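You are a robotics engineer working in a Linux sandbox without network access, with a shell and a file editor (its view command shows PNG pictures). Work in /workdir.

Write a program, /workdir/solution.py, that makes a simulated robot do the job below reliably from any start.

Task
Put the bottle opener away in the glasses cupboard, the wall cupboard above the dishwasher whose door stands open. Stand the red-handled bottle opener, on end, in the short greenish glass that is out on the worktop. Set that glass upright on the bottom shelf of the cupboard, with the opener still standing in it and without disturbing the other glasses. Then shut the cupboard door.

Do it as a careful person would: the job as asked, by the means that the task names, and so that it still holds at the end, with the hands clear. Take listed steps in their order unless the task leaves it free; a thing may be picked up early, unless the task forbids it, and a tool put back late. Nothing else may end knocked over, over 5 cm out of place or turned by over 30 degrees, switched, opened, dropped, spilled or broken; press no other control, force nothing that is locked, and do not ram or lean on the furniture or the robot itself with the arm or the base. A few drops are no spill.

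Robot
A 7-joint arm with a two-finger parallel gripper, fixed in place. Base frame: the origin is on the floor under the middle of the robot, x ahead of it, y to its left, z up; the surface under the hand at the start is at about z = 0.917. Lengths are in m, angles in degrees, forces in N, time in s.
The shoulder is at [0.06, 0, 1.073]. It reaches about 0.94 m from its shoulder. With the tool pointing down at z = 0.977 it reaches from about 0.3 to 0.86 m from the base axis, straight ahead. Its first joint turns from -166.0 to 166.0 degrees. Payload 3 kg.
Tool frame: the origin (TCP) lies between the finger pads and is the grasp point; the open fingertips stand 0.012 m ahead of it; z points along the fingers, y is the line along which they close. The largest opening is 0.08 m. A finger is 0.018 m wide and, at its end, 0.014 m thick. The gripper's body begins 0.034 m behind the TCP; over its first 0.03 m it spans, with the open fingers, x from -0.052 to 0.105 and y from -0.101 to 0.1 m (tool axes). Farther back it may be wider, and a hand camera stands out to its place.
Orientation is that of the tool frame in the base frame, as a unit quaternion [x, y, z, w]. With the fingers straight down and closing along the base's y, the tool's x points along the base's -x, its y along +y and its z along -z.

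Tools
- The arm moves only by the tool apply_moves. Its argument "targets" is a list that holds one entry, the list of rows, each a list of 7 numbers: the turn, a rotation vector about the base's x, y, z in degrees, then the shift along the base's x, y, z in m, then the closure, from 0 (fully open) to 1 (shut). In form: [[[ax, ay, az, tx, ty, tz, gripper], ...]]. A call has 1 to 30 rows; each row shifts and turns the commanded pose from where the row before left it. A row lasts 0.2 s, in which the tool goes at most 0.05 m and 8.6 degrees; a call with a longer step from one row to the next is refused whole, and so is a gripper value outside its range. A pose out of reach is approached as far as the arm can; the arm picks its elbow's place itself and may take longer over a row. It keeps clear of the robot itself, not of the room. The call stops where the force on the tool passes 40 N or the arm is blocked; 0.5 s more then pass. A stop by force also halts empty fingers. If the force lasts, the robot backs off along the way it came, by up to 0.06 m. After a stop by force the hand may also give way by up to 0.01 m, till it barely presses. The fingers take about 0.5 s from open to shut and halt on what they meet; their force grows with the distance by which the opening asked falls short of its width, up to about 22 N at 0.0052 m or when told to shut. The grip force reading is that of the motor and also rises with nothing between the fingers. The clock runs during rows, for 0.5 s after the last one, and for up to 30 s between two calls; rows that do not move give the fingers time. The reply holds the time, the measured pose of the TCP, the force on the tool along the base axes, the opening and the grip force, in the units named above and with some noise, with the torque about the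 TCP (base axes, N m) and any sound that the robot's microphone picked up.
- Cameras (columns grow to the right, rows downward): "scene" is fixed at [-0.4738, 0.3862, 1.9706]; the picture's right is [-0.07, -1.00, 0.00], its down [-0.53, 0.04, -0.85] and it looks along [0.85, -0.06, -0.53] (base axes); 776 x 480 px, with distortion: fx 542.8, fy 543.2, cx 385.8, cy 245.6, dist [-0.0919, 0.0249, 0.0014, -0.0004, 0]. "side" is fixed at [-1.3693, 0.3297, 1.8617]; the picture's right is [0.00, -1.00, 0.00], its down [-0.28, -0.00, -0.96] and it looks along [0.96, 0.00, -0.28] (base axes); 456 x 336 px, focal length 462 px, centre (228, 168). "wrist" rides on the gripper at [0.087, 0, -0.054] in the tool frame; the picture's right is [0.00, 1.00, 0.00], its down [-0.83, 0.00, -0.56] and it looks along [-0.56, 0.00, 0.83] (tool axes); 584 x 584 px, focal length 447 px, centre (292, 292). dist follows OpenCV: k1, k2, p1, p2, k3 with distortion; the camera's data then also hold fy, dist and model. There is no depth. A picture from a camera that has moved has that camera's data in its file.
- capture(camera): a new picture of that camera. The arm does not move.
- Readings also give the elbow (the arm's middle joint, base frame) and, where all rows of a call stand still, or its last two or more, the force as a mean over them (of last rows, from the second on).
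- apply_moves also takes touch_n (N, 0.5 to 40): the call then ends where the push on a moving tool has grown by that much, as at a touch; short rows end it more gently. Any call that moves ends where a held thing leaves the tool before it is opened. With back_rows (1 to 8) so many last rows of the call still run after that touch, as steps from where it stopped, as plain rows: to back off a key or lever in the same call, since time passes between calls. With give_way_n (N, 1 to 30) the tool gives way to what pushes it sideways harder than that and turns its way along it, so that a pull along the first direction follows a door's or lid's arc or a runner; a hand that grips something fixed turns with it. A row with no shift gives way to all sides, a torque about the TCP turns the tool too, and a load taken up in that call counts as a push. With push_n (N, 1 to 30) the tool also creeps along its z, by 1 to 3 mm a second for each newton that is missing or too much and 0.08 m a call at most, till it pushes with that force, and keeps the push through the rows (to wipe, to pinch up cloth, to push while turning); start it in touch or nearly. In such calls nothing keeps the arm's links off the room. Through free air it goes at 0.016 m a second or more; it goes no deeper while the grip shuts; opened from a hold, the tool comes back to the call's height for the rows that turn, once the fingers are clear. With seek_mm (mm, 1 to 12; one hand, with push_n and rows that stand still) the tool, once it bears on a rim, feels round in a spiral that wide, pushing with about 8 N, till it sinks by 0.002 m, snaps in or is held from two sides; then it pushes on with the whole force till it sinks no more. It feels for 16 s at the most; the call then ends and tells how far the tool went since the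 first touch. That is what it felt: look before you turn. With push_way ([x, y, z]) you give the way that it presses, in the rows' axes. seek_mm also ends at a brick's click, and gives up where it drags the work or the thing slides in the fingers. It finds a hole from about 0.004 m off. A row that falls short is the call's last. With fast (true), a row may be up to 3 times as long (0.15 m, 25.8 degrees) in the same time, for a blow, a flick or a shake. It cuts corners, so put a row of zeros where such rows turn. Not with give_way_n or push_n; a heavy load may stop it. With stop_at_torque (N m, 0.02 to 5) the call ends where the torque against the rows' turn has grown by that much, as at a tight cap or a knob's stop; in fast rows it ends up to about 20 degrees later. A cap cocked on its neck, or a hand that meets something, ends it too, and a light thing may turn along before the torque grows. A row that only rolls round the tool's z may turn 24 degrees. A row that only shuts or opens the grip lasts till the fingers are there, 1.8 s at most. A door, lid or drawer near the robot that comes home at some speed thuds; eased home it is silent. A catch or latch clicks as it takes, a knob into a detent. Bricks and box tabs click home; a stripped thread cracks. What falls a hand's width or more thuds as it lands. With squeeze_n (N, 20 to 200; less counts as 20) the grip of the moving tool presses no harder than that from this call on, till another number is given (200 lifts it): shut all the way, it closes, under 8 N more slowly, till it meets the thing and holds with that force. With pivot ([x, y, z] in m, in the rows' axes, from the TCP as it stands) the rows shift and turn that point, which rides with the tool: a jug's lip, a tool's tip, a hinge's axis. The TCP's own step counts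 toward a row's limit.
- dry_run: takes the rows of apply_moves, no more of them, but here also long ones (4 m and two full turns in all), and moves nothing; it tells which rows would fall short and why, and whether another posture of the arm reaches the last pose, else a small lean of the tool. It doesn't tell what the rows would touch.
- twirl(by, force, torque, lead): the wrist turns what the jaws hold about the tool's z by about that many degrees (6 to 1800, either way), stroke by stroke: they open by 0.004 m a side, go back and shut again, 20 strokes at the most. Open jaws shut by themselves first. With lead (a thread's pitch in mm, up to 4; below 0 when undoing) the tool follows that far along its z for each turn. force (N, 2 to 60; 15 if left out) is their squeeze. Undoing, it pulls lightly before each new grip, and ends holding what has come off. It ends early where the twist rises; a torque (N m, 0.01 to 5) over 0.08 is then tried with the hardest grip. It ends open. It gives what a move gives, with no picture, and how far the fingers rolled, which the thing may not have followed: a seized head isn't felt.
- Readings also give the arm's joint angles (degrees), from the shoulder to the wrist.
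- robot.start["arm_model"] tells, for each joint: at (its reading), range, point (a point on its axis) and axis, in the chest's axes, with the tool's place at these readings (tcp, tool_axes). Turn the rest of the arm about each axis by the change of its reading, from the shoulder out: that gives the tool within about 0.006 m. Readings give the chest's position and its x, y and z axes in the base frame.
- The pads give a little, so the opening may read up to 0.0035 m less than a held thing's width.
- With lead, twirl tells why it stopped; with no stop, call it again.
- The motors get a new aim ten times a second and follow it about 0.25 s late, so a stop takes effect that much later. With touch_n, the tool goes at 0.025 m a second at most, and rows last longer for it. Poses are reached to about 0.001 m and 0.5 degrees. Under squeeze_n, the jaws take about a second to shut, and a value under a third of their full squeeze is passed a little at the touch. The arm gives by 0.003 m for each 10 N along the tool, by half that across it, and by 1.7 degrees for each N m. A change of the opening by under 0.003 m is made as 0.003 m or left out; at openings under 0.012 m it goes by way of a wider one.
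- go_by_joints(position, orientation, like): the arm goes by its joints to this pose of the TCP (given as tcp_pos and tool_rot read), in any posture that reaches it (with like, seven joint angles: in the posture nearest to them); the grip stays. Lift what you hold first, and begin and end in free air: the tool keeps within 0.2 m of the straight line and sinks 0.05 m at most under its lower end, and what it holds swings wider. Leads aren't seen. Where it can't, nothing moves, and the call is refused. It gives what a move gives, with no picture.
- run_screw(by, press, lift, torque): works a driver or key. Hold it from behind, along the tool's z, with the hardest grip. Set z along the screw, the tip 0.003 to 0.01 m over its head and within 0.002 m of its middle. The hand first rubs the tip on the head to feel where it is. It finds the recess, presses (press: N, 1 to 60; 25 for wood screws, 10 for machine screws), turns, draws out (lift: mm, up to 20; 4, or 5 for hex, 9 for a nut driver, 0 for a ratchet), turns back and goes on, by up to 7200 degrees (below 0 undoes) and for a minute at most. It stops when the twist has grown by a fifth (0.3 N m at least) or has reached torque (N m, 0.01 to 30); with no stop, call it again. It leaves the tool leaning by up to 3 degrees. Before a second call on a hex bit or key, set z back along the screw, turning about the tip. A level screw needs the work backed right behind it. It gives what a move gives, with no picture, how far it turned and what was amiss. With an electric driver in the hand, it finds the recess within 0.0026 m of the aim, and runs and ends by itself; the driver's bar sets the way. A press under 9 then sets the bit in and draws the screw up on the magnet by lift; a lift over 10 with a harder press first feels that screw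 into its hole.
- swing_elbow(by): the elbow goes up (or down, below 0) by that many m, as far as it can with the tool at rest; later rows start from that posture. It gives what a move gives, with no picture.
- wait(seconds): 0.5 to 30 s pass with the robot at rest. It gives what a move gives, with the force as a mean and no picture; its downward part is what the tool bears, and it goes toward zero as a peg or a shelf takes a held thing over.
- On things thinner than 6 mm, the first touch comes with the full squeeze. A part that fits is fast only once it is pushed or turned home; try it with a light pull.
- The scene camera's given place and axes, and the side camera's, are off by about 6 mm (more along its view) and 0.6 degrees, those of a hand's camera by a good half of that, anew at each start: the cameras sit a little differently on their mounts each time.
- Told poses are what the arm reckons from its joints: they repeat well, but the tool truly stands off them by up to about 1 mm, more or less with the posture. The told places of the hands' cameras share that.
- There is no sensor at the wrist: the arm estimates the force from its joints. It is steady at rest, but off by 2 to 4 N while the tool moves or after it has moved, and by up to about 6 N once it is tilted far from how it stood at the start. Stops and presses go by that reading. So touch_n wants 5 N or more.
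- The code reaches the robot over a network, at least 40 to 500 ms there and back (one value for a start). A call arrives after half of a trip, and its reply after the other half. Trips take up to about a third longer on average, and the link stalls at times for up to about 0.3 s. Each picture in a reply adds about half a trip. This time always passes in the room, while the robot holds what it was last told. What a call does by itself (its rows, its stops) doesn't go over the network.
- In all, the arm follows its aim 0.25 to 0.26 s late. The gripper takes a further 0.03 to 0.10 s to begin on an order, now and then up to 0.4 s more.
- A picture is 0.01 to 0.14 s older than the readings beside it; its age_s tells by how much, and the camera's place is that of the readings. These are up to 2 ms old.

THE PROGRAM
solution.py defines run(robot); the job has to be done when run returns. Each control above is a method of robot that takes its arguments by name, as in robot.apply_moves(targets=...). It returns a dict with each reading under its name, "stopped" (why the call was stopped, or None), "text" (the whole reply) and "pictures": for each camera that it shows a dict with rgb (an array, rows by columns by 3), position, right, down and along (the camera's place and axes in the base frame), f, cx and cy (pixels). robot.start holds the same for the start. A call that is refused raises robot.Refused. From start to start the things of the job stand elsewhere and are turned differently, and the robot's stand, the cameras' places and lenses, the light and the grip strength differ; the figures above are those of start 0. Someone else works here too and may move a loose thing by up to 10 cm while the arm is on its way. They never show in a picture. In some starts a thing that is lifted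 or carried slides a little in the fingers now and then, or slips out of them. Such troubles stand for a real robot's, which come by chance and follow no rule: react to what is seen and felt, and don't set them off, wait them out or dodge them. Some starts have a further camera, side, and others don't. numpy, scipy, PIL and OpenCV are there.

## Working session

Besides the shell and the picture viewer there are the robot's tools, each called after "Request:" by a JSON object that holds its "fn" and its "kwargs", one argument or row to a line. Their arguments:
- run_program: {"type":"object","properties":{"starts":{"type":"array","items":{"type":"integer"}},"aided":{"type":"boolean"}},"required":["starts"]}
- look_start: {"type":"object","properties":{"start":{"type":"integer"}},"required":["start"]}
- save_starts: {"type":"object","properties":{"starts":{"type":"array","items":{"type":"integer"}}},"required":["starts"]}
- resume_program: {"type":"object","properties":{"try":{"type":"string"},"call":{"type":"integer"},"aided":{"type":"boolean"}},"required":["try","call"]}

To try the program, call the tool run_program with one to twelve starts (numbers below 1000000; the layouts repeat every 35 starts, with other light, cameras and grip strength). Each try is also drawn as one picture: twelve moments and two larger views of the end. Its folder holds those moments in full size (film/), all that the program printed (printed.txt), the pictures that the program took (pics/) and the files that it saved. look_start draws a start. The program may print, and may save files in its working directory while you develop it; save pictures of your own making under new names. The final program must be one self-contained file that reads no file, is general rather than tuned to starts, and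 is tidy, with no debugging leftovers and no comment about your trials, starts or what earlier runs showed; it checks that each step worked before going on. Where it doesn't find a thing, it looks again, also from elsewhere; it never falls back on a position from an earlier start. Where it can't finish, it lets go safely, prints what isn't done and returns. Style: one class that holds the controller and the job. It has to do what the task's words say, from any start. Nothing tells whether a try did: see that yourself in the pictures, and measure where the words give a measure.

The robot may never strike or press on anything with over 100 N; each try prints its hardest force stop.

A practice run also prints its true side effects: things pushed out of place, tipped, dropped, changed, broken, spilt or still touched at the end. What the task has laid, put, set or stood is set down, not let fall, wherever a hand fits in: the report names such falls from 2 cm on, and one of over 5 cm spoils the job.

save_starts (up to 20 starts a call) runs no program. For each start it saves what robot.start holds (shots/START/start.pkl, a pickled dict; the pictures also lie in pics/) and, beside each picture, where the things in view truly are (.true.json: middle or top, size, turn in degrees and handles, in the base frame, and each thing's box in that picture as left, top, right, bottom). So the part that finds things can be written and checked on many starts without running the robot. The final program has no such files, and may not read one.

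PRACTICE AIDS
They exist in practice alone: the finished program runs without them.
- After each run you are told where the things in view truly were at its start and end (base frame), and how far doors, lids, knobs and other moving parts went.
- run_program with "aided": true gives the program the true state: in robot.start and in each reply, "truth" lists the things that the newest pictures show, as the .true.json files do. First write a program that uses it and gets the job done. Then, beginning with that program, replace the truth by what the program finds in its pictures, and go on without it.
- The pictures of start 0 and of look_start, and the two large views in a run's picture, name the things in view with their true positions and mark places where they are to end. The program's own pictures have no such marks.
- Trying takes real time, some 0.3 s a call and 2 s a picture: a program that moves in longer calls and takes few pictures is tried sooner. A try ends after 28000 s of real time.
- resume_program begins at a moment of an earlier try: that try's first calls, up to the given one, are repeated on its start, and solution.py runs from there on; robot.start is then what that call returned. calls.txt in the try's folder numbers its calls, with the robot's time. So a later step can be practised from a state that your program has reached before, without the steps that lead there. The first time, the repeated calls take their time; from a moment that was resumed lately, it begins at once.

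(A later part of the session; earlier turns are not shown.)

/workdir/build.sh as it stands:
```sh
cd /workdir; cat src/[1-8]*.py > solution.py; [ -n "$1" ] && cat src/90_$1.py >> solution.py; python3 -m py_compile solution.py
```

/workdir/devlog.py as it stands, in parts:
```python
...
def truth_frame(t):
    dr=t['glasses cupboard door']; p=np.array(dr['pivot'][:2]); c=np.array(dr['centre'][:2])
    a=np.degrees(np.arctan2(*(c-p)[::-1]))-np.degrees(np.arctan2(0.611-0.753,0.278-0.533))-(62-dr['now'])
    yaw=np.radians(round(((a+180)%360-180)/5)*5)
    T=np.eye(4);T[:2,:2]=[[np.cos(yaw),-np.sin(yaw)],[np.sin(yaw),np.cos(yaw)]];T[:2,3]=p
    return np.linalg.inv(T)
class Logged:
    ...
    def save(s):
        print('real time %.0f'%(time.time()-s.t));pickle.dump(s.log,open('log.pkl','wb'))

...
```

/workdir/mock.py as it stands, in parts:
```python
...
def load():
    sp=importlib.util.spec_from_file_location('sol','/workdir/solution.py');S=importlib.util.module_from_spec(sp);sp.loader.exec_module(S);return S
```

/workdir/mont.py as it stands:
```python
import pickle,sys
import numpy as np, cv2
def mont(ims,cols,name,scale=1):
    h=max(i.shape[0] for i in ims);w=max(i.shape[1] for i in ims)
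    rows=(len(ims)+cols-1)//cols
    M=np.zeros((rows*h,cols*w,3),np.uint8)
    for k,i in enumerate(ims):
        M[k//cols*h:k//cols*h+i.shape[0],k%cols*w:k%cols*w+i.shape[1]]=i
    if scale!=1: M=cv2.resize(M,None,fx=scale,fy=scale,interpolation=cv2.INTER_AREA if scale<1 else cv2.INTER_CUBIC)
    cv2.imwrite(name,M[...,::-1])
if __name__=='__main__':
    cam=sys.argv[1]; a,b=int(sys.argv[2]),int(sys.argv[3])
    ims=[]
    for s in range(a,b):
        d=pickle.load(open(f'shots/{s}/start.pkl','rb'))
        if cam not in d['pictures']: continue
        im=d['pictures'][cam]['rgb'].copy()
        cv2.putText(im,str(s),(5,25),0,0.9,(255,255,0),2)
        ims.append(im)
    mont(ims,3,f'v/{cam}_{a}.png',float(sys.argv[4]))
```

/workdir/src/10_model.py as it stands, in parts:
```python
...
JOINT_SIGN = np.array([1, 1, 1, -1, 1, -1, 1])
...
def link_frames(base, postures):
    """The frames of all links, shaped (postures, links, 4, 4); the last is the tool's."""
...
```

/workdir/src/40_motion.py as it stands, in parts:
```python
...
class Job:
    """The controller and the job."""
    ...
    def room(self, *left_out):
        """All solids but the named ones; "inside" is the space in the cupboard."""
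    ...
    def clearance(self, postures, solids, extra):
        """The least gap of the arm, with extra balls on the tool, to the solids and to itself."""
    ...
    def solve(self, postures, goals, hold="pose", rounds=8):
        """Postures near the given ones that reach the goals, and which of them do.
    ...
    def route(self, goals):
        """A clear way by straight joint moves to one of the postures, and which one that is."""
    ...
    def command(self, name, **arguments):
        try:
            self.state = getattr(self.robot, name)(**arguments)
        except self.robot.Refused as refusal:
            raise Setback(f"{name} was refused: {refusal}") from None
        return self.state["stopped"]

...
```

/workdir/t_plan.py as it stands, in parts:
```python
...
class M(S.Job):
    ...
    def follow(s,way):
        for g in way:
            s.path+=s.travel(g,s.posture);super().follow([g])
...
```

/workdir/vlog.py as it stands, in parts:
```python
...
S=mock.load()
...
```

View /workdir/runs/007_start6/film.png

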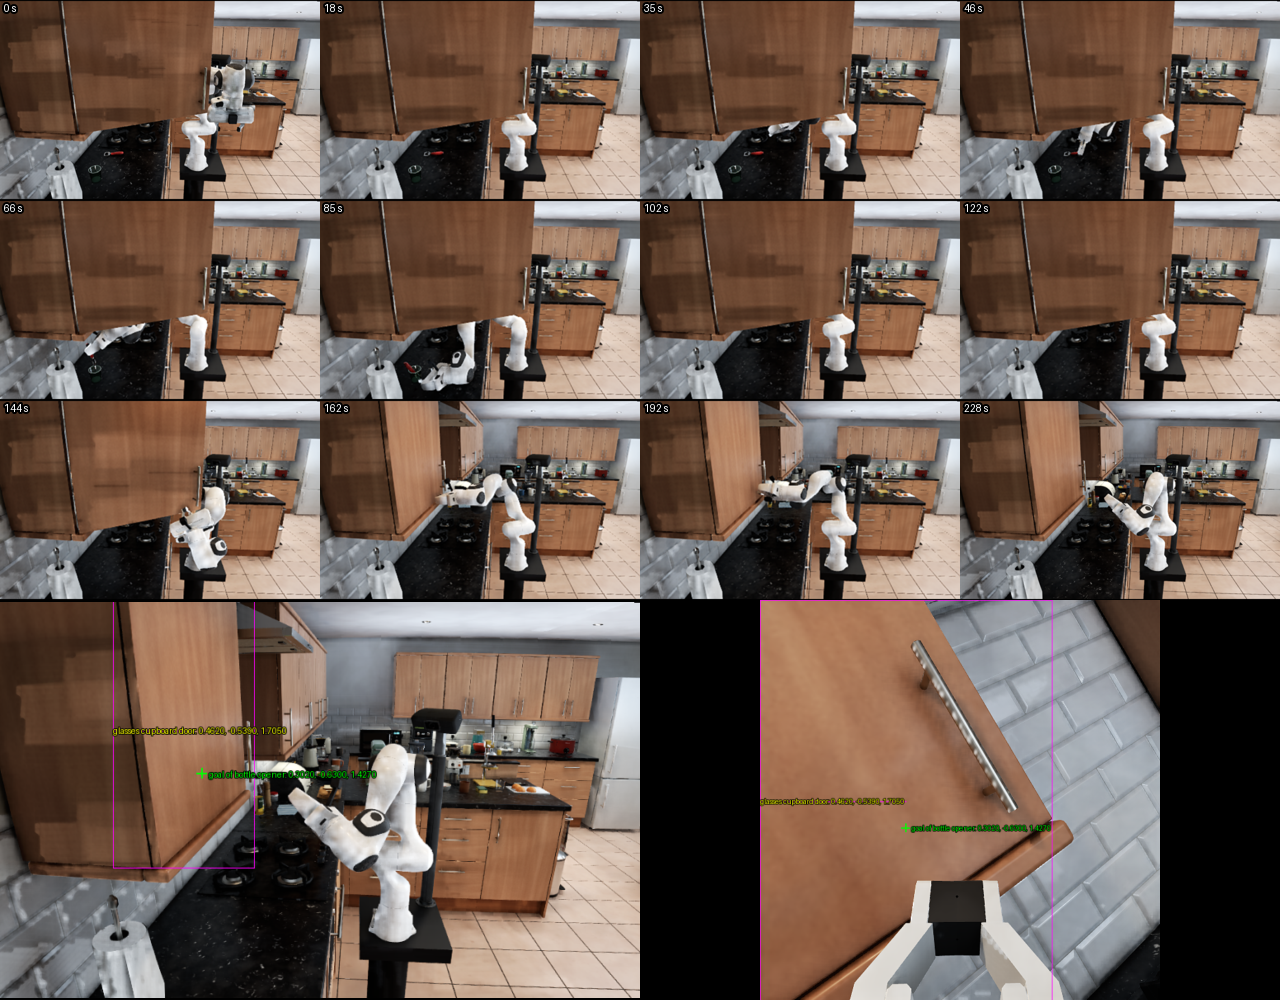

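```bash
cd /workdir; cat > t_dev.py <<'E'
from vlog import *
np.set_printoptions(precision=2,suppress=True,linewidth=220)
def null(q):
    F=S.link_frames(np.eye(4),q)[0];ax=F[:,:3,2]*S.JOINT_SIGN[:,None]
    J=np.c_[np.cross(ax,F[-1,:3,3]-F[:,:3,3]),ax*.2].T
    U,s,Vt=np.linalg.svd(J);return Vt[-1],s[-1]
def calls(run):
    L=pickle.load(open(run+'/log.pkl','rb'));prev=None
    for n,name,a,r in L:
        if name=='go_by_joints': yield n,np.array(prev['joint angles']),np.array(a['like']),np.array(r.get('joint angles',[np.nan]*7)),r.get('time',0)-prev['time'],r
        if 'joint angles' in r: prev=r
if __name__=='__main__':
  for run in sys.argv[1:]:
    for n,p,l,g,dt,r in calls(run):
        v,s=null(l);v*=np.sign(v[0]);F=S.link_frames(np.eye(4),l)[0]
        print(n,l.round(),'dev %6.1f'%((g-l)@v),'step %6.1f'%((l-p)@v),'null',v,'smin %.3f'%s,'elb',F[3,:3,3],'wr',F[4,:3,3],'dt %.1f'%dt)
E
python3 t_dev.py runs/007_start6
```

```text
1 [  9. -10.   2.  79.   4.  96.  12.] dev   -1.4 step    1.2 null [ 0.76  0.   -0.63  0.   -0.14 -0.01  0.09] smin 0.076 elb [0.09 0.01 1.4 ] wr [0.41 0.07 1.61] dt 5.5
2 [ 11. -14.   2.  68.   8.  96.  17.] dev   -2.7 step    2.4 null [ 0.79  0.01 -0.54  0.01 -0.25 -0.02  0.14] smin 0.061 elb [0.06 0.   1.4 ] wr [0.31 0.07 1.69] dt 2.0
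3 [ 11. -20.  -2.  61.   5.  97.  20.] dev   -1.1 step    5.3 null [ 0.81 -0.01 -0.38  0.01 -0.4  -0.02  0.19] smin 0.052 elb [ 0.03 -0.01  1.4 ] wr [0.22 0.02 1.74] dt 1.9
4 [  5. -25. -12.  65.  -8. 101.  20.] dev   -1.8 step    6.2 null [ 0.8  -0.07 -0.3  -0.01 -0.45  0.05  0.25] smin 0.058 elb [-0.   -0.02  1.39] wr [ 0.18 -0.07  1.74] dt 2.0
5 [ -2. -31. -27.  75. -34. 107.  26.] dev    1.4 step   14.5 null [ 0.77 -0.19 -0.21 -0.05 -0.46  0.21  0.26] smin 0.072 elb [-0.04 -0.04  1.38] wr [ 0.13 -0.2   1.69] dt 1.5
7 [  1. -32. -31.  95. -46.  91. -18.] dev   -2.5 step   -8.3 null [ 0.74 -0.22 -0.31 -0.05 -0.42  0.28  0.22] smin 0.094 elb [-0.05 -0.04  1.38] wr [ 0.21 -0.24  1.6 ] dt 2.7
8 [  2. -33. -33. 115. -58.  75. -63.] dev   -1.8 step   -5.1 null [ 0.71 -0.25 -0.38 -0.04 -0.37  0.34  0.18] smin 0.107 elb [-0.05 -0.05  1.37] wr [ 0.27 -0.25  1.48] dt 2.8
9 [   4.  -35.  -36.  135.  -70.   59. -108.] dev    1.6 step   -4.8 null [ 0.67 -0.27 -0.45 -0.03 -0.32  0.39  0.13] smin 0.105 elb [-0.06 -0.06  1.37] wr [ 0.29 -0.23  1.34] dt 1.9
11 [ 10. -49. -36. 124. -33.  71. -76.] dev   -2.1 step    4.0 null [ 0.61 -0.32 -0.24 -0.05 -0.5   0.27  0.37] smin 0.109 elb [-0.13 -0.08  1.33] wr [ 0.21 -0.24  1.46] dt 3.3
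12 [ 15. -64. -35. 113.   5.  82. -44.] dev  -25.2 step    3.2 null [ 0.57 -0.37 -0.01  0.01 -0.56 -0.05  0.47] smin 0.104 elb [-0.17 -0.11  1.27] wr [ 0.08 -0.28  1.52] dt 2.1
14 [  2. -49. -34. 110. -18.  78. -58.] dev   -1.1 step   16.8 null [ 0.63 -0.31 -0.17 -0.04 -0.53  0.16  0.4 ] smin 0.100 elb [-0.13 -0.05  1.33] wr [ 0.13 -0.26  1.54] dt 2.6
15 [  3. -43. -34. 108. -55.  71. -60.] dev    0.4 step   15.3 null [ 0.66 -0.29 -0.2  -0.05 -0.49  0.38  0.23] smin 0.103 elb [-0.1  -0.05  1.35] wr [ 0.18 -0.26  1.54] dt 1.8
16 [  4. -37. -33. 107. -92.  65. -62.] dev   -1.7 step   10.4 null [ 0.71 -0.28 -0.26  0.   -0.4   0.44 -0.01] smin 0.105 elb [-0.07 -0.06  1.37] wr [ 0.22 -0.25  1.54] dt 1.8
18 [  7. -29. -42. 134. -67.  69. -63.] dev   -2.2 step   -1.3 null [ 0.67 -0.29 -0.48 -0.03 -0.29  0.36  0.13] smin 0.111 elb [-0.04 -0.07  1.38] wr [ 0.31 -0.25  1.32] dt 2.8
21 [ 15. -37. -67. 130. -68.  58.  -7.] dev   -4.7 step   19.1 null [ 0.41 -0.56 -0.16 -0.05 -0.46  0.5   0.19] smin 0.100 elb [-0.08 -0.12  1.35] wr [ 0.21 -0.37  1.28] dt 4.0
22 [ 25. -45. -94. 126. -69.  49.  49.] dev    3.3 step   -9.4 null [ 0.04  0.62 -0.23  0.05  0.52 -0.51 -0.21] smin 0.097 elb [-0.11 -0.17  1.29] wr [ 0.13 -0.46  1.17] dt 2.2
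30 [ 37. -44. -89. 121. -81.  59.   3.] dev   -3.7 step   12.0 null [ 0.02 -0.64  0.25 -0.02 -0.46  0.55  0.09] smin 0.103 elb [-0.06 -0.2   1.3 ] wr [ 0.23 -0.44  1.21] dt 4.8
31 [ 48. -46. -88. 118. -92.  66. -30.] dev   -4.2 step   15.7 null [ 0.04 -0.65  0.27  0.01 -0.43  0.57 -0.02] smin 0.108 elb [-0.03 -0.22  1.3 ] wr [ 0.31 -0.41  1.23] dt 1.7
32 [  65.  -48.  -88.  112. -108.   76.  -83.] dev   -5.2 step   25.0 null [ 0.02 -0.64  0.32  0.04 -0.44  0.53 -0.14] smin 0.112 elb [ 0.04 -0.24  1.29] wr [ 0.41 -0.36  1.25] dt 2.3
41 [  86.  -58. -109.  109. -133.   98.  -61.] dev    4.4 step  -12.8 null [ 0.24  0.55 -0.42 -0.06  0.49 -0.37  0.29] smin 0.120 elb [ 0.12 -0.29  1.22] wr [ 0.48 -0.34  1.08] dt 4.0
48 [  72.  -61. -102.  116. -140.   96.  -66.] dev    6.3 step  -15.4 null [ 0.16  0.61 -0.33 -0.06  0.49 -0.36  0.35] smin 0.123 elb [ 0.05 -0.3   1.21] wr [ 0.42 -0.37  1.1 ] dt 1.4
49 [  64.  -60.  -94.  129. -137.  103.  -64.] dev    7.9 step   -8.9 null [ 0.07  0.65 -0.19 -0.07  0.49 -0.4   0.36] smin 0.116 elb [ 0.01 -0.28  1.23] wr [ 0.39 -0.32  1.12] dt 1.3
50 [  59.  -59.  -87.  138. -130.  114.  -60.] dev   -1.1 step    8.4 null [ 0.03 -0.65  0.08  0.07 -0.5   0.45 -0.34] smin 0.109 elb [-0.01 -0.27  1.24] wr [ 0.37 -0.26  1.14] dt 1.2
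51 [  52.  -61.  -78.  148. -124.  122.  -58.] dev    0.7 step    2.5 null [ 0.13 -0.63 -0.05  0.07 -0.49  0.48 -0.32] smin 0.101 elb [-0.04 -0.26  1.24] wr [ 0.34 -0.21  1.16] dt 1.2
52 [  51.  -63.  -68.  145. -122.  126.  -67.] dev    0.9 step    2.7 null [ 0.25 -0.59 -0.06  0.07 -0.5   0.49 -0.3 ] smin 0.105 elb [-0.05 -0.26  1.24] wr [ 0.34 -0.2   1.22] dt 1.2
53 [  50.  -63.  -59.  140. -121.  126.  -75.] dev  -11.1 step    0.1 null [ 0.34 -0.55 -0.07  0.06 -0.51  0.49 -0.29] smin 0.110 elb [-0.05 -0.25  1.25] wr [ 0.33 -0.2   1.28] dt 1.1
54 [  49.  -65.  -51.  136. -122.  124.  -87.] dev  -31.8 step   13.3 null [ 0.42 -0.5  -0.06  0.06 -0.51  0.48 -0.29] smin 0.115 elb [-0.06 -0.24  1.25] wr [ 0.31 -0.19  1.34] dt 1.3
55 [  50.  -64.  -45.  129. -122.  121.  -96.] dev  -42.3 step   32.2 null [ 0.48 -0.45 -0.04  0.06 -0.52  0.47 -0.27] smin 0.120 elb [-0.06 -0.24  1.26] wr [ 0.3  -0.19  1.41] dt 1.1
56 [  53.  -62.  -41.  120. -123.  119. -106.] dev  -40.0 step   45.0 null [ 0.51 -0.41 -0.01  0.06 -0.54  0.45 -0.27] smin 0.123 elb [-0.05 -0.23  1.27] wr [ 0.29 -0.19  1.47] dt 1.2
58 [  54.  -64.  -45.  116. -128.  115. -108.] dev  -49.8 step   41.8 null [ 0.47 -0.44  0.05  0.06 -0.56  0.42 -0.3 ] smin 0.123 elb [-0.05 -0.24  1.26] wr [ 0.29 -0.24  1.46] dt 2.1
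59 [  54.  -67.  -48.  112. -133.  109. -112.] dev  -58.7 step   51.2 null [ 0.43 -0.47  0.12  0.06 -0.57  0.4  -0.31] smin 0.125 elb [-0.05 -0.25  1.25] wr [ 0.28 -0.29  1.46] dt 1.1
60 [  54.  -68.  -52.  106. -135.  102. -115.] dev  -74.6 step   56.9 null [ 0.4  -0.49  0.18  0.06 -0.57  0.38 -0.32] smin 0.124 elb [-0.05 -0.26  1.24] wr [ 0.27 -0.35  1.45] dt 1.3
61 [  37.  -48.  -56.  100. -117.   81. -109.] dev  -30.9 step   37.4 null [ 0.45 -0.52  0.11  0.05 -0.5   0.48 -0.2 ] smin 0.114 elb [-0.06 -0.18  1.32] wr [ 0.24 -0.35  1.49] dt 1.0
62 [  56.  -68.  -55.   98. -137.   95. -118.] dev  -72.0 step   65.3 null [ 0.36 -0.5   0.26  0.06 -0.57  0.36 -0.31] smin 0.123 elb [-0.04 -0.27  1.23] wr [ 0.26 -0.4   1.45] dt 1.3
69 [  17.  -16.  -46.  125. -108.   89. -101.] dev   -3.4 step    4.7 null [ 0.72 -0.21 -0.59  0.02 -0.18  0.24 -0.06] smin 0.109 elb [ 0.05 -0.07  1.39] wr [ 0.4  -0.23  1.32] dt 4.6
73 [  21.    9.  -32.  122. -102.  102. -113.] dev    0.8 step   -3.4 null [ 0.68  0.07 -0.72 -0.    0.08 -0.1   0.02] smin 0.118 elb [0.18 0.   1.37] wr [ 0.52 -0.08  1.19] dt 5.5
74 [  29.   10.  -32.  121. -108.  111. -121.] dev   -3.1 step    2.3 null [ 0.67  0.08 -0.72 -0.01  0.11 -0.12  0.03] smin 0.115 elb [0.19 0.02 1.37] wr [ 0.54 -0.02  1.19] dt 1.9
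75 [  33.   13.  -32.  117. -114.  120. -130.] dev   -4.1 step    3.4 null [ 0.66  0.1  -0.72 -0.01  0.15 -0.14  0.06] smin 0.112 elb [0.2  0.04 1.36] wr [0.55 0.03 1.19] dt 1.1
76 [  36.   17.  -32.  111. -120.  133. -140.] dev   -2.9 step    2.0 null [ 0.63  0.12 -0.71 -0.02  0.24 -0.17  0.1 ] smin 0.108 elb [0.22 0.06 1.35] wr [0.57 0.07 1.2 ] dt 1.3
77 [  34.   19.  -32.  108. -121.  138. -143.] dev   -0.5 step    0.5 null [ 0.61  0.13 -0.7  -0.03  0.28 -0.18  0.12] smin 0.108 elb [0.23 0.06 1.35] wr [0.59 0.06 1.2 ] dt 1.0
78 [  33.   18.  -33.  111. -121.  144. -147.] dev    1.3 step   -1.0 null [ 0.61  0.13 -0.7  -0.03  0.27 -0.17  0.13] smin 0.103 elb [0.22 0.05 1.35] wr [0.58 0.03 1.19] dt 1.1
79 [  32.   16.  -34.  112. -115.  148. -148.] dev    1.0 step   -0.9 null [ 0.62  0.12 -0.7  -0.03  0.25 -0.17  0.1 ] smin 0.101 elb [0.21 0.04 1.36] wr [0.58 0.02 1.21] dt 1.1
80 [  31.   10.  -32.  115. -110.  148. -152.] dev    3.4 step   -3.2 null [ 0.66  0.07 -0.72 -0.01  0.14 -0.11  0.05] smin 0.102 elb [0.19 0.03 1.37] wr [0.55 0.01 1.23] dt 1.1
81 [  30.    6.  -31.  114. -100.  147. -151.] dev    3.7 step   -4.2 null [ 0.68  0.04 -0.72 -0.    0.07 -0.07  0.02] smin 0.108 elb [0.17 0.01 1.38] wr [0.55 0.   1.27] dt 1.1
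82 [  29.    2.  -32.  115.  -97.  147. -154.] dev    3.7 step   -4.1 null [ 0.7   0.02 -0.71 -0.    0.03 -0.03  0.  ] smin 0.108 elb [0.15 0.   1.39] wr [ 0.53 -0.02  1.29] dt 1.1
83 [  29.   -5.  -32.  118.  -95.  143. -150.] dev    2.9 step   -3.4 null [ 0.72 -0.04 -0.68  0.   -0.06  0.07 -0.01] smin 0.110 elb [ 0.12 -0.02  1.39] wr [ 0.5  -0.04  1.31] dt 1.1
84 [  28.  -13.  -32.  123.  -97.  139. -147.] dev    2.4 step   -2.9 null [ 0.73 -0.11 -0.63  0.01 -0.14  0.17 -0.02] smin 0.110 elb [ 0.08 -0.04  1.4 ] wr [ 0.46 -0.06  1.33] dt 1.2
85 [  28.  -18.  -35.  125. -100.  137. -141.] dev    3.8 step   -0.8 null [ 0.73 -0.16 -0.59  0.01 -0.2   0.23 -0.05] smin 0.108 elb [ 0.05 -0.06  1.39] wr [ 0.44 -0.09  1.34] dt 1.0
86 [  26.  -26.  -35.  126. -100.  130. -130.] dev   -0.6 step   -5.6 null [ 0.71 -0.22 -0.51  0.02 -0.27  0.33 -0.06] smin 0.111 elb [ 0.01 -0.08  1.39] wr [ 0.4  -0.11  1.37] dt 1.2
87 [  23.  -31.  -35.  125.  -98.  121. -125.] dev   -2.1 step   -4.4 null [ 0.71 -0.26 -0.44  0.01 -0.3   0.38 -0.05] smin 0.116 elb [-0.02 -0.08  1.38] wr [ 0.37 -0.15  1.4 ] dt 1.2
88 [  22.  -32.  -39.  125. -102.  117. -120.] dev   -6.3 step    3.0 null [ 0.68 -0.3  -0.41  0.02 -0.33  0.41 -0.08] smin 0.114 elb [-0.03 -0.09  1.37] wr [ 0.36 -0.18  1.4 ] dt 1.0
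97 [  17.  -39.  -44.  127. -118.  100.  -58.] dev   -0.2 step   -3.8 null [ 0.62 -0.39 -0.31  0.05 -0.37  0.43 -0.19] smin 0.117 elb [-0.07 -0.1   1.36] wr [ 0.29 -0.25  1.39] dt 2.7
105 [  -1.  -45.  -37.  130. -111.   66.  -64.] dev   -0.9 step  -26.5 null [ 0.66 -0.36 -0.31  0.04 -0.27  0.48 -0.17] smin 0.112 elb [-0.12 -0.05  1.34] wr [ 0.21 -0.26  1.41] dt 2.8
113 [ -12.  -37.  -31.  135. -127.   70.  -44.] dev   -3.6 step   -6.7 null [ 0.7  -0.26 -0.46  0.05 -0.21  0.35 -0.23] smin 0.116 elb [-0.08 -0.01  1.37] wr [ 0.23 -0.25  1.37] dt 2.5
121 [  -5.  -41.  -36.  136. -130.   72.    3.] dev   -5.0 step    1.2 null [ 0.67 -0.33 -0.41  0.06 -0.23  0.38 -0.27] smin 0.117 elb [-0.1  -0.03  1.36] wr [ 0.23 -0.26  1.37] dt 3.3
126 [  -7.  -30.  -22.  135. -118.   96.  -24.] dev    1.5 step    5.8 null [ 0.72 -0.15 -0.54  0.03 -0.23  0.31 -0.13] smin 0.121 elb [-0.03 -0.02  1.39] wr [ 0.32 -0.19  1.35] dt 2.2
127 [  -3.  -19.  -14.  134. -115.  122.  -41.] dev   -4.5 step    1.1 null [ 0.72 -0.06 -0.63  0.02 -0.18  0.2  -0.09] smin 0.117 elb [ 0.03 -0.02  1.4 ] wr [ 0.4  -0.12  1.3 ] dt 1.5
```

```bash
cd /workdir; cat > src/90_exp.py <<'E'


import sys; sys.path.insert(0, '/workdir')
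import devlog, pickle
def run(robot):
    np.set_printoptions(precision=1,suppress=True,linewidth=200)
    robot=devlog.Logged(robot);j=Job(robot);j.base=devlog.truth_frame(robot.things);j.door=62;j.margin=.04
    def null(q):
        F=link_frames(np.eye(4),q)[0];ax=F[:,:3,2]*JOINT_SIGN[:,None]
        return np.linalg.svd(np.c_[np.cross(ax,F[-1,:3,3]-F[:,:3,3]),ax*.2].T)[2][-1]
    try:
        for q0 in ([30,-46.1,-37.6,118.2,-103.6,99.5,-98.3],[51.2,-63.9,-68,144.9,-122.4,126.2,-67],[0.3,-54.5,-34,111.7,18.8,85.1,-55.8],[-60,-10,-10,110,-20,80,-60]):
            q0=np.array(q0);goal=link_frames(j.base,q0)[:,-1]
            for sign in (1,-1):
                try: j.follow(j.route(q0[None])[0])
                except Setback as e: print('setback',e);continue
                q=q0;v=null(q)*sign
                for k in range(12):
                    w=null(q);v=w*np.sign(w@v);q,ok=j.solve((q+v*14)[None],goal);q=q[0]
                    gap=j.clearance(q,j.room(),j.hand)[0]
                    if not ok[0] or gap<.02: print('end',ok,gap);break
                    pose=link_frames(np.eye(4),q)[0,-1]
                    try:
                        j.command("go_by_joints",position=pose[:3,3].tolist(),like=q.tolist(),orientation=Rotation.from_matrix(pose[:3,:3]).as_quat().tolist())
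                        print(sign,k,q,'got',j.posture,'dev %.1f'%((j.posture-q)@v),'gap %.3f'%gap,np.array(j.state['elbow'])*100)
                    except Setback as e: print(sign,k,q,e)
    finally: robot.save()
E
./build.sh exp
```

```text
(no output)
```

Request:
{"fn": "run_program", "kwargs": {
  "starts": [7],
  "aided": true
}}

```text
start 7: the program ran to its end; ended at 142 s after 105 calls; force stops 0; side effects: none; picture: runs/008_start7/film.png
truly, at the start (base frame, m): bottle opener middle [0.722, -0.014, 0.922], turned 22.0 degrees; green glass middle [0.685, 0.29, 0.95], turned -115.0 degrees; glasses cupboard bottom shelf top [1.046, 0.212, 1.364], turned -90.0 degrees; glasses cupboard door middle [0.628, 0.361, 1.705], turned to 62.0 degrees (shut 0.0, open 105.0)
truly, at the end (base frame, m): bottle opener middle [0.722, -0.014, 0.922], turned 22.0 degrees; green glass middle [0.685, 0.29, 0.95], turned -115.0 degrees; glasses cupboard bottom shelf top [1.046, 0.212, 1.364], turned -90.0 degrees; glasses cupboard door middle [0.628, 0.361, 1.705], turned to 62.0 degrees (shut 0.0, open 105.0)
truly, parts that move: glasses cupboard door turns from 0 (shut) to 105 (open) degrees: 62 at the start, 62 to 62 on the way, 62 at the end
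1.5  85.3 -51.4] dev -1.7 gap 0.091 [  0.3  -5.6 139. ]
1 5 [  0.4 -22.6 -59.5 108.3 -36.9  88.3 -47.5] got [  0.4 -22.5 -59.6 108.2 -36.7  88.4 -47.7] dev -0.0 gap 0.089 [ -2.2  -7.2 138.1]
1 6 [  8.6 -28.8 -63.3 107.6 -42.6  92.4 -43.5] got [  7.6 -27.8 -63.  107.6 -41.6  91.8 -44.2] dev -1.9 gap 0.094 [ -4.3  -8.8 137. ]
1 7 [ 15.6 -36.2 -64.8 106.8 -48.8  97.6 -39.3] got [ 15.1 -35.5 -64.8 106.7 -48.2  97.2 -39.8] dev -1.1 gap 0.104 [ -7.  -11.3 135.1]
1 8 [ 21.6 -44.1 -64.6 105.9 -55.2 103.6 -35.4] got [ 20.6 -42.4 -64.9 105.9 -53.7 102.4 -36.3] dev -2.9 gap 0.097 [ -8.9 -13.6 133. ]
1 9 [ 27.2 -52.1 -63.1 105.  -61.5 110.3 -31.9] got [ 25.3 -49.2 -63.8 105.2 -59.1 107.9 -33.2] dev -5.0 gap 0.092 [-10.3 -15.9 130.7]
1 10 [ 32.5 -60.  -60.6 104.3 -67.7 117.4 -29. ] got [ 30.2 -56.5 -61.8 104.5 -64.8 114.2 -30.3] dev -6.3 gap 0.088 [-11.3 -18.4 128. ]
1 11 [ 37.8 -67.6 -57.3 103.6 -73.8 124.8 -26.6] got [ 35.  -63.7 -59.1 103.8 -70.5 121.  -27.9] dev -7.3 gap 0.085 [-11.6 -21.  125.1]
-1 0 [-70.2  -9.9  -0.7 110.1 -18.4  79.5 -61.2] got [-68.2  -9.9  -2.5 110.2 -18.9  79.5 -60.6] dev -2.8 gap 0.120 [  6.7  -2.6 139.8]
-1 1 [-80.5 -10.    8.6 110.2 -16.7  79.  -62.5] got [-78.6 -10.    7.1 110.3 -17.3  79.  -61.9] dev -2.5 gap 0.118 [  7.5  -2.3 139.8]
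-1 2 [-90.7 -10.5  17.9 110.3 -15.   78.5 -63.8] got [-83.4 -10.1  11.4 110.3 -16.5  78.8 -62.5] dev -10.0 gap 0.117 [  7.9  -2.2 139.8]
-1 3 [-100.9  -11.3   27.1  110.4  -13.    78.1  -65.3] got [-93.7 -10.7  20.7 110.4 -14.7  78.4 -63.9] dev -9.9 gap 0.117 [  8.8  -1.9 139.8]
-1 4 [-111.1  -12.6   36.   110.5  -10.7   77.6  -67.2] got [-103.1  -11.5   29.1  110.5  -12.8   77.9  -65.4] dev -11.0 gap 0.119 [  9.7  -1.6 139.7]
-1 5 [-121.3  -14.7   44.6  110.6   -7.7   77.2  -69.5] got [-115.2  -13.4   39.6  110.6   -9.8   77.4  -67.7] dev -8.4 gap 0.122 [ 11.2  -1.2 139.5]
-1 6 [-131.1  -17.8   52.3  110.7   -3.7   76.8  -72.6] got [-123.8  -15.4   46.8  110.7   -7.1   77.   -69.8] dev -10.4 gap 0.130 [ 12.6  -0.9 139.3]
-1 7 [-140.2  -22.4   58.6  110.7    1.6   76.7  -76.8] got [-141.4  -23.1   59.3  110.7    2.7   76.7  -77.4] dev 1.9 gap 0.146 [ 17.1  -0.2 138. ]
-1 8 [-148.1  -28.4   63.   110.6    8.2   77.2  -81.9] got [-142.7  -24.1   60.   110.7    3.7   76.8  -78.2] dev -9.4 gap 0.171 [ 17.6  -0.1 137.8]
-1 9 [-154.7  -35.4   65.3  110.3   15.7   78.7  -87.7] got [-150.3  -30.6   63.9  110.5   10.8   77.7  -83.7] dev -9.2 gap 0.182 [ 20.9  -0.  136.4]
end [False] 0.177342968583107
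real time 140
```

```bash
cd /workdir; grep -v '^  call' runs/008_start7/printed.txt | cut -c1-170
```

```text
1 0 [  38.6  -51.4  -39.6  118.7 -109.6  106.5 -100. ] got [  29.9  -46.2  -37.6  118.3 -103.7   99.4  -98.4] dev -13.9 gap 0.084 [ -7.3 -13.5 133.9]
1 1 [  46.5  -57.   -40.7  119.3 -116.2  113.4 -102.6] got [  29.9  -46.2  -37.6  118.3 -103.7   99.4  -98.4] dev -27.8 gap 0.081 [ -7.3 -13.5 133.9]
1 2 [  53.9  -62.7  -41.   120.1 -123.5  119.9 -105.9] got [  29.9  -46.2  -37.6  118.3 -103.7   99.4  -98.4] dev -41.6 gap 0.080 [ -7.3 -13.5 133.9]
1 3 [  60.7  -68.3  -40.8  121.  -131.5  125.8 -110.2] got [  29.9  -46.2  -37.6  118.3 -103.7   99.4  -98.4] dev -55.0 gap 0.081 [ -7.3 -13.5 133.9]
1 4 [  66.9  -73.7  -40.3  122.  -140.1  130.7 -115.3] got [  29.9  -46.2  -37.6  118.3 -103.7   99.4  -98.4] dev -67.9 gap 0.083 [ -7.3 -13.5 133.9]
1 5 [  72.7  -78.7  -39.6  122.9 -149.3  134.7 -121.1] got [ 21.9 -41.9 -34.9 118.  -98.9  93.4 -97.4] dev -90.6 gap 0.086 [ -7.2 -10.4 135.3]
1 6 [  78.2  -83.3  -38.9  123.6 -159.   137.5 -127.5] got [ 15.8 -39.3 -32.4 117.8 -95.7  89.4 -96.9] dev -108.3 gap 0.089 [ -6.9  -8.2 136.2]
1 7 [  78.3  -83.3  -38.8  123.7 -159.   137.5 -127.6] got [ 15.9 -39.3 -32.5 117.9 -95.7  89.4 -96.9] dev -104.6 gap 0.090 [ -6.9  -8.3 136.2]
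1 8 [  78.3  -83.3  -38.8  123.7 -159.   137.5 -127.6] got [ 15.9 -39.3 -32.5 117.9 -95.7  89.4 -96.9] dev -104.6 gap 0.090 [ -6.9  -8.3 136.2]
1 9 [  78.3  -83.3  -38.8  123.7 -159.   137.5 -127.6] got [ 15.9 -39.3 -32.5 117.9 -95.7  89.4 -96.9] dev -104.6 gap 0.090 [ -6.9  -8.3 136.2]
1 10 [  78.3  -83.3  -38.8  123.7 -159.   137.5 -127.6] got [ 15.9 -39.3 -32.5 117.9 -95.7  89.4 -96.9] dev -104.6 gap 0.090 [ -6.9  -8.3 136.2]
1 11 [  78.3  -83.3  -38.8  123.7 -159.   137.5 -127.6] got [ 15.9 -39.3 -32.5 117.9 -95.7  89.4 -96.9] dev -104.6 gap 0.090 [ -6.9  -8.3 136.2]
-1 0 [ 20.8 -41.4 -34.5 117.9 -98.2  92.7 -97.2] got [ 20.  -41.1 -34.1 118.  -97.8  92.2 -97.2] dev 1.1 gap 0.098 [ -7.1  -9.7 135.6]
-1 1 [ 11.  -37.4 -30.3 117.8 -93.2  86.4 -96.7] got [ 10.4 -37.2 -30.  117.8 -93.1  85.9 -96.8] dev 0.8 gap 0.090 [ -6.5  -6.5 136.8]
-1 2 [  0.9 -34.3 -25.1 117.7 -88.7  80.5 -96.6] got [ -1.4 -33.7 -23.9 117.8 -87.9  79.2 -96.7] dev 3.0 gap 0.069 [ -5.3  -3.1 137.8]
-1 3 [ -9.5 -32.  -19.2 117.8 -84.5  75.2 -96.9] got [-11.3 -31.6 -18.1 117.9 -84.   74.3 -96.9] dev 2.3 gap 0.053 [ -4.2  -0.6 138.3]
-1 4 [-20.1 -30.4 -12.7 118.  -80.5  70.3 -97.4] got [-19.7 -30.6 -12.9 118.1 -80.8  70.5 -97.4] dev -0.5 gap 0.041 [ -3.2   1.4 138.6]
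-1 5 [-30.7 -29.6  -5.9 118.2 -76.6  65.8 -98.2] got [-30.1 -29.7  -6.2 118.3 -77.   65.9 -98.1] dev -0.7 gap 0.034 [ -1.8   3.5 138.8]
-1 6 [-41.2 -29.5   1.  118.5 -72.7  61.4 -99.3] got [-38.9 -29.5  -0.5 118.5 -73.7  62.2 -99. ] dev -3.1 gap 0.035 [ -0.6   5.2 138.9]
-1 7 [ -51.7  -29.9    7.9  118.8  -68.4   57.1 -100.7] got [ -50.1  -29.9    6.9  118.9  -69.3   57.7 -100.4] dev -2.2 gap 0.043 [  1.2   7.3 138.8]
-1 8 [ -62.   -31.1   14.5  119.3  -63.8   52.8 -102.6] got [ -59.2  -30.7   12.8  119.3  -65.3   53.8 -101.9] dev -3.8 gap 0.051 [  2.8   8.9 138.6]
-1 9 [ -72.   -32.9   20.8  119.9  -58.5   48.5 -104.9] got [ -68.1  -32.1   18.4  119.8  -60.9   50.  -103.8] dev -5.5 gap 0.051 [  4.6  10.4 138.2]
-1 10 [ -81.4  -35.4   26.5  120.6  -52.4   44.2 -108.1] got [ -78.7  -34.7   24.9  120.5  -54.5   45.3 -107. ] dev -4.1 gap 0.062 [  7.1  12.3 137.5]
-1 11 [ -90.1  -38.4   31.4  121.4  -45.2   40.2 -112.1] got [ -86.   -37.    29.1  121.1  -49.1   41.9 -109.9] dev -6.8 gap 0.081 [  9.1  13.5 136.9]
1 0 [  47.5  -55.6  -66.9  144.  -115.8  119.1  -63.2] got [  48.4  -57.5  -67.2  144.3 -117.4  120.9  -64.2] dev -3.4 gap 0.081 [ -4.9 -23.7 127. ]
1 1 [  42.9  -47.2  -65.1  143.4 -110.   111.6  -60.3] got [  45.4  -51.6  -66.1  143.8 -113.1  115.6  -61.9] dev -7.4 gap 0.082 [ -4.6 -21.5 129.5]
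1 2 [  37.3  -39.1  -62.3  142.8 -105.   103.9  -58.2] got [  38.8  -41.1  -63.1  143.  -106.3  105.8  -58.8] dev -3.5 gap 0.085 [ -3.4 -17.  133.6]
1 3 [  30.4  -31.9  -57.8  142.5 -100.7   96.8  -56.8] got [ 26.5 -28.8 -55.  142.4 -99.   93.6 -56.4] dev 6.6 gap 0.090 [ -0.9 -11.  137.3]
1 4 [ 22.1 -26.2 -51.8 142.3 -97.3  90.6 -56. ] got [ 23.4 -26.8 -52.7 142.3 -97.8  91.4 -56.1] dev -1.9 gap 0.097 [ -0.4  -9.9 137.8]
1 5 [ 12.9 -21.9 -44.3 142.2 -94.6  85.6 -55.6] got [ 10.1 -20.9 -41.9 142.1 -94.   84.3 -55.5] dev 4.0 gap 0.107 [  1.5  -6.4 139. ]
1 6 [  3.2 -19.1 -35.9 142.1 -92.4  81.7 -55.4] got [  1.6 -18.6 -34.5 142.1 -92.2  81.1 -55.4] dev 2.2 gap 0.100 [  2.5  -4.8 139.4]
1 7 [ -6.7 -17.2 -27.  142.1 -90.7  78.4 -55.3] got [ -4.9 -17.4 -28.6 142.1 -91.1  78.9 -55.3] dev -2.5 gap 0.095 [  3.1  -3.7 139.6]
1 8 [-16.8 -16.  -17.9 142.1 -89.2  75.7 -55.3] got [-16.9 -15.9 -17.8 142.1 -89.3  75.7 -55.3] dev 0.1 gap 0.093 [  4.2  -2.1 139.8]
1 9 [-26.9 -15.3  -8.6 142.1 -87.8  73.2 -55.3] got [-26.1 -15.4  -9.3 142.2 -88.1  73.4 -55.3] dev -1.1 gap 0.091 [  4.9  -1.  139.9]
1 10 [-37.  -15.1   0.7 142.1 -86.5  70.8 -55.4] got [-35.9 -15.1  -0.3 142.2 -86.8  71.1 -55.4] dev -1.5 gap 0.091 [  5.7   0.1 140. ]
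1 11 [-47.1 -15.4  10.  142.2 -85.2  68.4 -55.6] got [-45.2 -15.3   8.3 142.2 -85.6  69.  -55.5] dev -2.6 gap 0.092 [  6.5   1.2 139.9]
-1 0 [  54.3  -71.9  -68.8  145.9 -129.9  132.5  -71.7] got [  51.4  -64.6  -68.   145.  -123.   126.8  -67.5] dev -12.7 gap 0.080 [ -5.  -26.  123.7]
-1 1 [  57.   -79.3  -69.5  146.9 -138.3  137.7  -77.4] got [  54.3  -72.   -68.7  145.9 -130.   132.6  -72. ] dev -13.6 gap 0.080 [ -4.7 -28.2 119.9]
-1 2 [  59.2  -86.1  -70.3  147.9 -147.5  141.8  -83.8] got [  56.9  -79.3  -69.4  147.  -138.3  137.7  -77.5] dev -13.9 gap 0.080 [ -4.2 -29.8 116. ]
-1 3 [  61.1  -92.3  -71.2  148.7 -157.2  144.6  -90.7] got [  54.7  -72.9  -68.8  146.1 -131.1  133.3  -72.6] dev -39.5 gap 0.081 [ -4.7 -28.4 119.4]
-1 4 [  61.5  -93.4  -71.4  148.9 -159.   145.   -92. ] got [  52.2  -66.3  -68.2  145.2 -124.6  128.3  -68.5] dev -52.4 gap 0.081 [ -4.9 -26.6 122.8]
-1 5 [  61.5  -93.4  -71.4  148.9 -159.   145.   -92. ] got [  51.1  -63.7  -68.   144.9 -122.3  126.   -67.1] dev -56.1 gap 0.081 [ -5.  -25.8 124.1]
-1 6 [  61.5  -93.4  -71.4  148.9 -159.   145.   -92. ] got [  51.1  -63.8  -68.   144.9 -122.3  126.   -67.1] dev -56.1 gap 0.081 [ -5.  -25.8 124. ]
-1 7 [  61.5  -93.4  -71.4  148.9 -159.   145.   -92. ] got [  51.1  -63.7  -68.   144.9 -122.3  126.   -67.1] dev -56.1 gap 0.081 [ -5.  -25.8 124.1]
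-1 8 [  61.5  -93.4  -71.4  148.9 -159.   145.   -92. ] got [  51.1  -63.7  -68.   144.9 -122.3  126.   -67.1] dev -56.1 gap 0.081 [ -5.  -25.8 124.1]
-1 9 [  61.5  -93.4  -71.4  148.9 -159.   145.   -92. ] got [  51.1  -63.7  -68.   144.9 -122.3  126.   -67.1] dev -56.1 gap 0.081 [ -5.  -25.8 124.1]
-1 10 [  61.5  -93.4  -71.4  148.9 -159.   145.   -92. ] got [  51.1  -63.7  -68.   144.9 -122.3  126.   -67.1] dev -56.1 gap 0.081 [ -5.  -25.8 124.1]
-1 11 [  61.5  -93.4  -71.4  148.9 -159.   145.   -92. ] got [  51.1  -63.7  -68.   144.9 -122.3  126.   -67.1] dev -56.1 gap 0.081 [ -5.  -25.8 124.1]
1 0 [  8.7 -59.5 -35.1 112.1  11.4  83.1 -49.6] got [  0.4 -54.6 -33.9 111.8  18.7  84.9 -55.6] dev -13.7 gap 0.090 [-15.8  -4.7 131.2]
1 1 [ 16.8 -64.6 -35.5 112.4   3.7  82.  -43.1] got [  0.4 -54.6 -33.9 111.8  18.7  84.9 -55.6] dev -27.6 gap 0.094 [-15.8  -4.7 131.2]
1 2 [ 24.7 -69.8 -35.1 112.4  -4.1  82.1 -36.5] got [  0.4 -54.6 -33.9 111.8  18.7  84.9 -55.6] dev -41.4 gap 0.094 [-15.8  -4.7 131.2]
1 3 [ 32.5 -74.9 -34.  112.1 -12.   83.2 -29.9] got [  0.4 -54.6 -33.9 111.8  18.7  84.9 -55.6] dev -55.0 gap 0.088 [-15.8  -4.7 131.2]
1 4 [ 40.4 -79.7 -32.  111.6 -19.7  85.4 -23.5] got [  0.4 -54.6 -33.9 111.8  18.7  84.9 -55.6] dev -68.1 gap 0.083 [-15.8  -4.7 131.2]
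1 5 [ 48.3 -84.2 -29.3 111.  -27.1  88.6 -17.4] got [  0.4 -54.6 -33.9 111.8  18.7  84.9 -55.6] dev -80.7 gap 0.081 [-15.8  -4.7 131.2]
1 6 [ 56.5 -88.3 -25.8 110.1 -34.1  92.8 -11.7] got [  0.4 -54.6 -33.9 111.8  18.7  84.9 -55.6] dev -92.7 gap 0.080 [-15.8  -4.7 131.2]
1 7 [ 64.8 -91.8 -21.5 109.3 -40.7  97.6  -6.5] got [  0.4 -54.6 -33.9 111.8  18.7  84.9 -55.6] dev -104.0 gap 0.082 [-15.8  -4.7 131.2]
end [False] 0.08589698612689972
-1 0 [ -8.6 -49.8 -32.1 111.1  25.7  88.  -61.5] got [ -7.3 -50.4 -32.4 111.2  24.7  87.4 -60.7] dev -2.0 gap 0.032 [-14.3  -1.8 132.8]
end [ True] 0.011347169578075411
1 0 [-49.8 -10.4 -19.3 109.9 -21.7  80.6 -58.7] got [-52.  -10.3 -17.3 109.8 -21.3  80.5 -59.1] dev -3.0 gap 0.112 [  5.4  -3.2 139.8]
1 1 [-39.5 -11.3 -28.4 109.7 -23.6  81.3 -57.3] got [-40.3 -11.1 -27.7 109.6 -23.3  81.4 -57.5] dev -1.1 gap 0.107 [  4.3  -3.6 139.7]
1 2 [-29.2 -12.6 -37.3 109.5 -25.8  82.3 -55.6] got [-30.8 -12.3 -36.  109.5 -25.3  82.2 -56. ] dev -2.2 gap 0.102 [  3.3  -4.1 139.6]
1 3 [-19.  -14.7 -45.8 109.3 -28.6  83.5 -53.5] got [-22.  -13.8 -43.5 109.1 -27.5  83.3 -54.4] dev -4.1 gap 0.096 [  2.3  -4.6 139.4]
1 4 [ -9.  -17.9 -53.5 108.9 -32.2  85.5 -50.9] got [-10.2 -17.3 -52.6 108.8 -31.5  85.3 -51.4] dev -1.7 gap 0.091 [  0.3  -5.6 139. ]
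1 5 [  0.4 -22.6 -59.5 108.3 -36.9  88.3 -47.5] got [  0.4 -22.5 -59.6 108.2 -36.7  88.4 -47.7] dev -0.0 gap 0.089 [ -2.2  -7.2 138.1]
1 6 [  8.6 -28.8 -63.3 107.6 -42.6  92.4 -43.5] got [  7.6 -27.8 -63.  107.6 -41.6  91.8 -44.2] dev -1.9 gap 0.094 [ -4.3  -8.8 137. ]
1 7 [ 15.6 -36.2 -64.8 106.8 -48.8  97.6 -39.3] got [ 15.1 -35.5 -64.8 106.7 -48.2  97.2 -39.8] dev -1.1 gap 0.104 [ -7.  -11.3 135.1]
1 8 [ 21.6 -44.1 -64.6 105.9 -55.2 103.6 -35.4] got [ 20.6 -42.4 -64.9 105.9 -53.7 102.4 -36.3] dev -2.9 gap 0.097 [ -8.9 -13.6 133. ]
1 9 [ 27.2 -52.1 -63.1 105.  -61.5 110.3 -31.9] got [ 25.3 -49.2 -63.8 105.2 -59.1 107.9 -33.2] dev -5.0 gap 0.092 [-10.3 -15.9 130.7]
1 10 [ 32.5 -60.  -60.6 104.3 -67.7 117.4 -29. ] got [ 30.2 -56.5 -61.8 104.5 -64.8 114.2 -30.3] dev -6.3 gap 0.088 [-11.3 -18.4 128. ]
1 11 [ 37.8 -67.6 -57.3 103.6 -73.8 124.8 -26.6] got [ 35.  -63.7 -59.1 103.8 -70.5 121.  -27.9] dev -7.3 gap 0.085 [-11.6 -21.  125.1]
-1 0 [-70.2  -9.9  -0.7 110.1 -18.4  79.5 -61.2] got [-68.2  -9.9  -2.5 110.2 -18.9  79.5 -60.6] dev -2.8 gap 0.120 [  6.7  -2.6 139.8]
-1 1 [-80.5 -10.    8.6 110.2 -16.7  79.  -62.5] got [-78.6 -10.    7.1 110.3 -17.3  79.  -61.9] dev -2.5 gap 0.118 [  7.5  -2.3 139.8]
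-1 2 [-90.7 -10.5  17.9 110.3 -15.   78.5 -63.8] got [-83.4 -10.1  11.4 110.3 -16.5  78.8 -62.5] dev -10.0 gap 0.117 [  7.9  -2.2 139.8]
-1 3 [-100.9  -11.3   27.1  110.4  -13.    78.1  -65.3] got [-93.7 -10.7  20.7 110.4 -14.7  78.4 -63.9] dev -9.9 gap 0.117 [  8.8  -1.9 139.8]
-1 4 [-111.1  -12.6   36.   110.5  -10.7   77.6  -67.2] got [-103.1  -11.5   29.1  110.5  -12.8   77.9  -65.4] dev -11.0 gap 0.119 [  9.7  -1.6 139.7]
-1 5 [-121.3  -14.7   44.6  110.6   -7.7   77.2  -69.5] got [-115.2  -13.4   39.6  110.6   -9.8   77.4  -67.7] dev -8.4 gap 0.122 [ 11.2  -1.2 139.5]
-1 6 [-131.1  -17.8   52.3  110.7   -3.7   76.8  -72.6] got [-123.8  -15.4   46.8  110.7   -7.1   77.   -69.8] dev -10.4 gap 0.130 [ 12.6  -0.9 139.3]
-1 7 [-140.2  -22.4   58.6  110.7    1.6   76.7  -76.8] got [-141.4  -23.1   59.3  110.7    2.7   76.7  -77.4] dev 1.9 gap 0.146 [ 17.1  -0.2 138. ]
-1 8 [-148.1  -28.4   63.   110.6    8.2   77.2  -81.9] got [-142.7  -24.1   60.   110.7    3.7   76.8  -78.2] dev -9.4 gap 0.171 [ 17.6  -0.1 137.8]
-1 9 [-154.7  -35.4   65.3  110.3   15.7   78.7  -87.7] got [-150.3  -30.6   63.9  110.5   10.8   77.7  -83.7] dev -9.2 gap 0.182 [ 20.9  -0.  136.4]
end [False] 0.177342968583107
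real time 140
```

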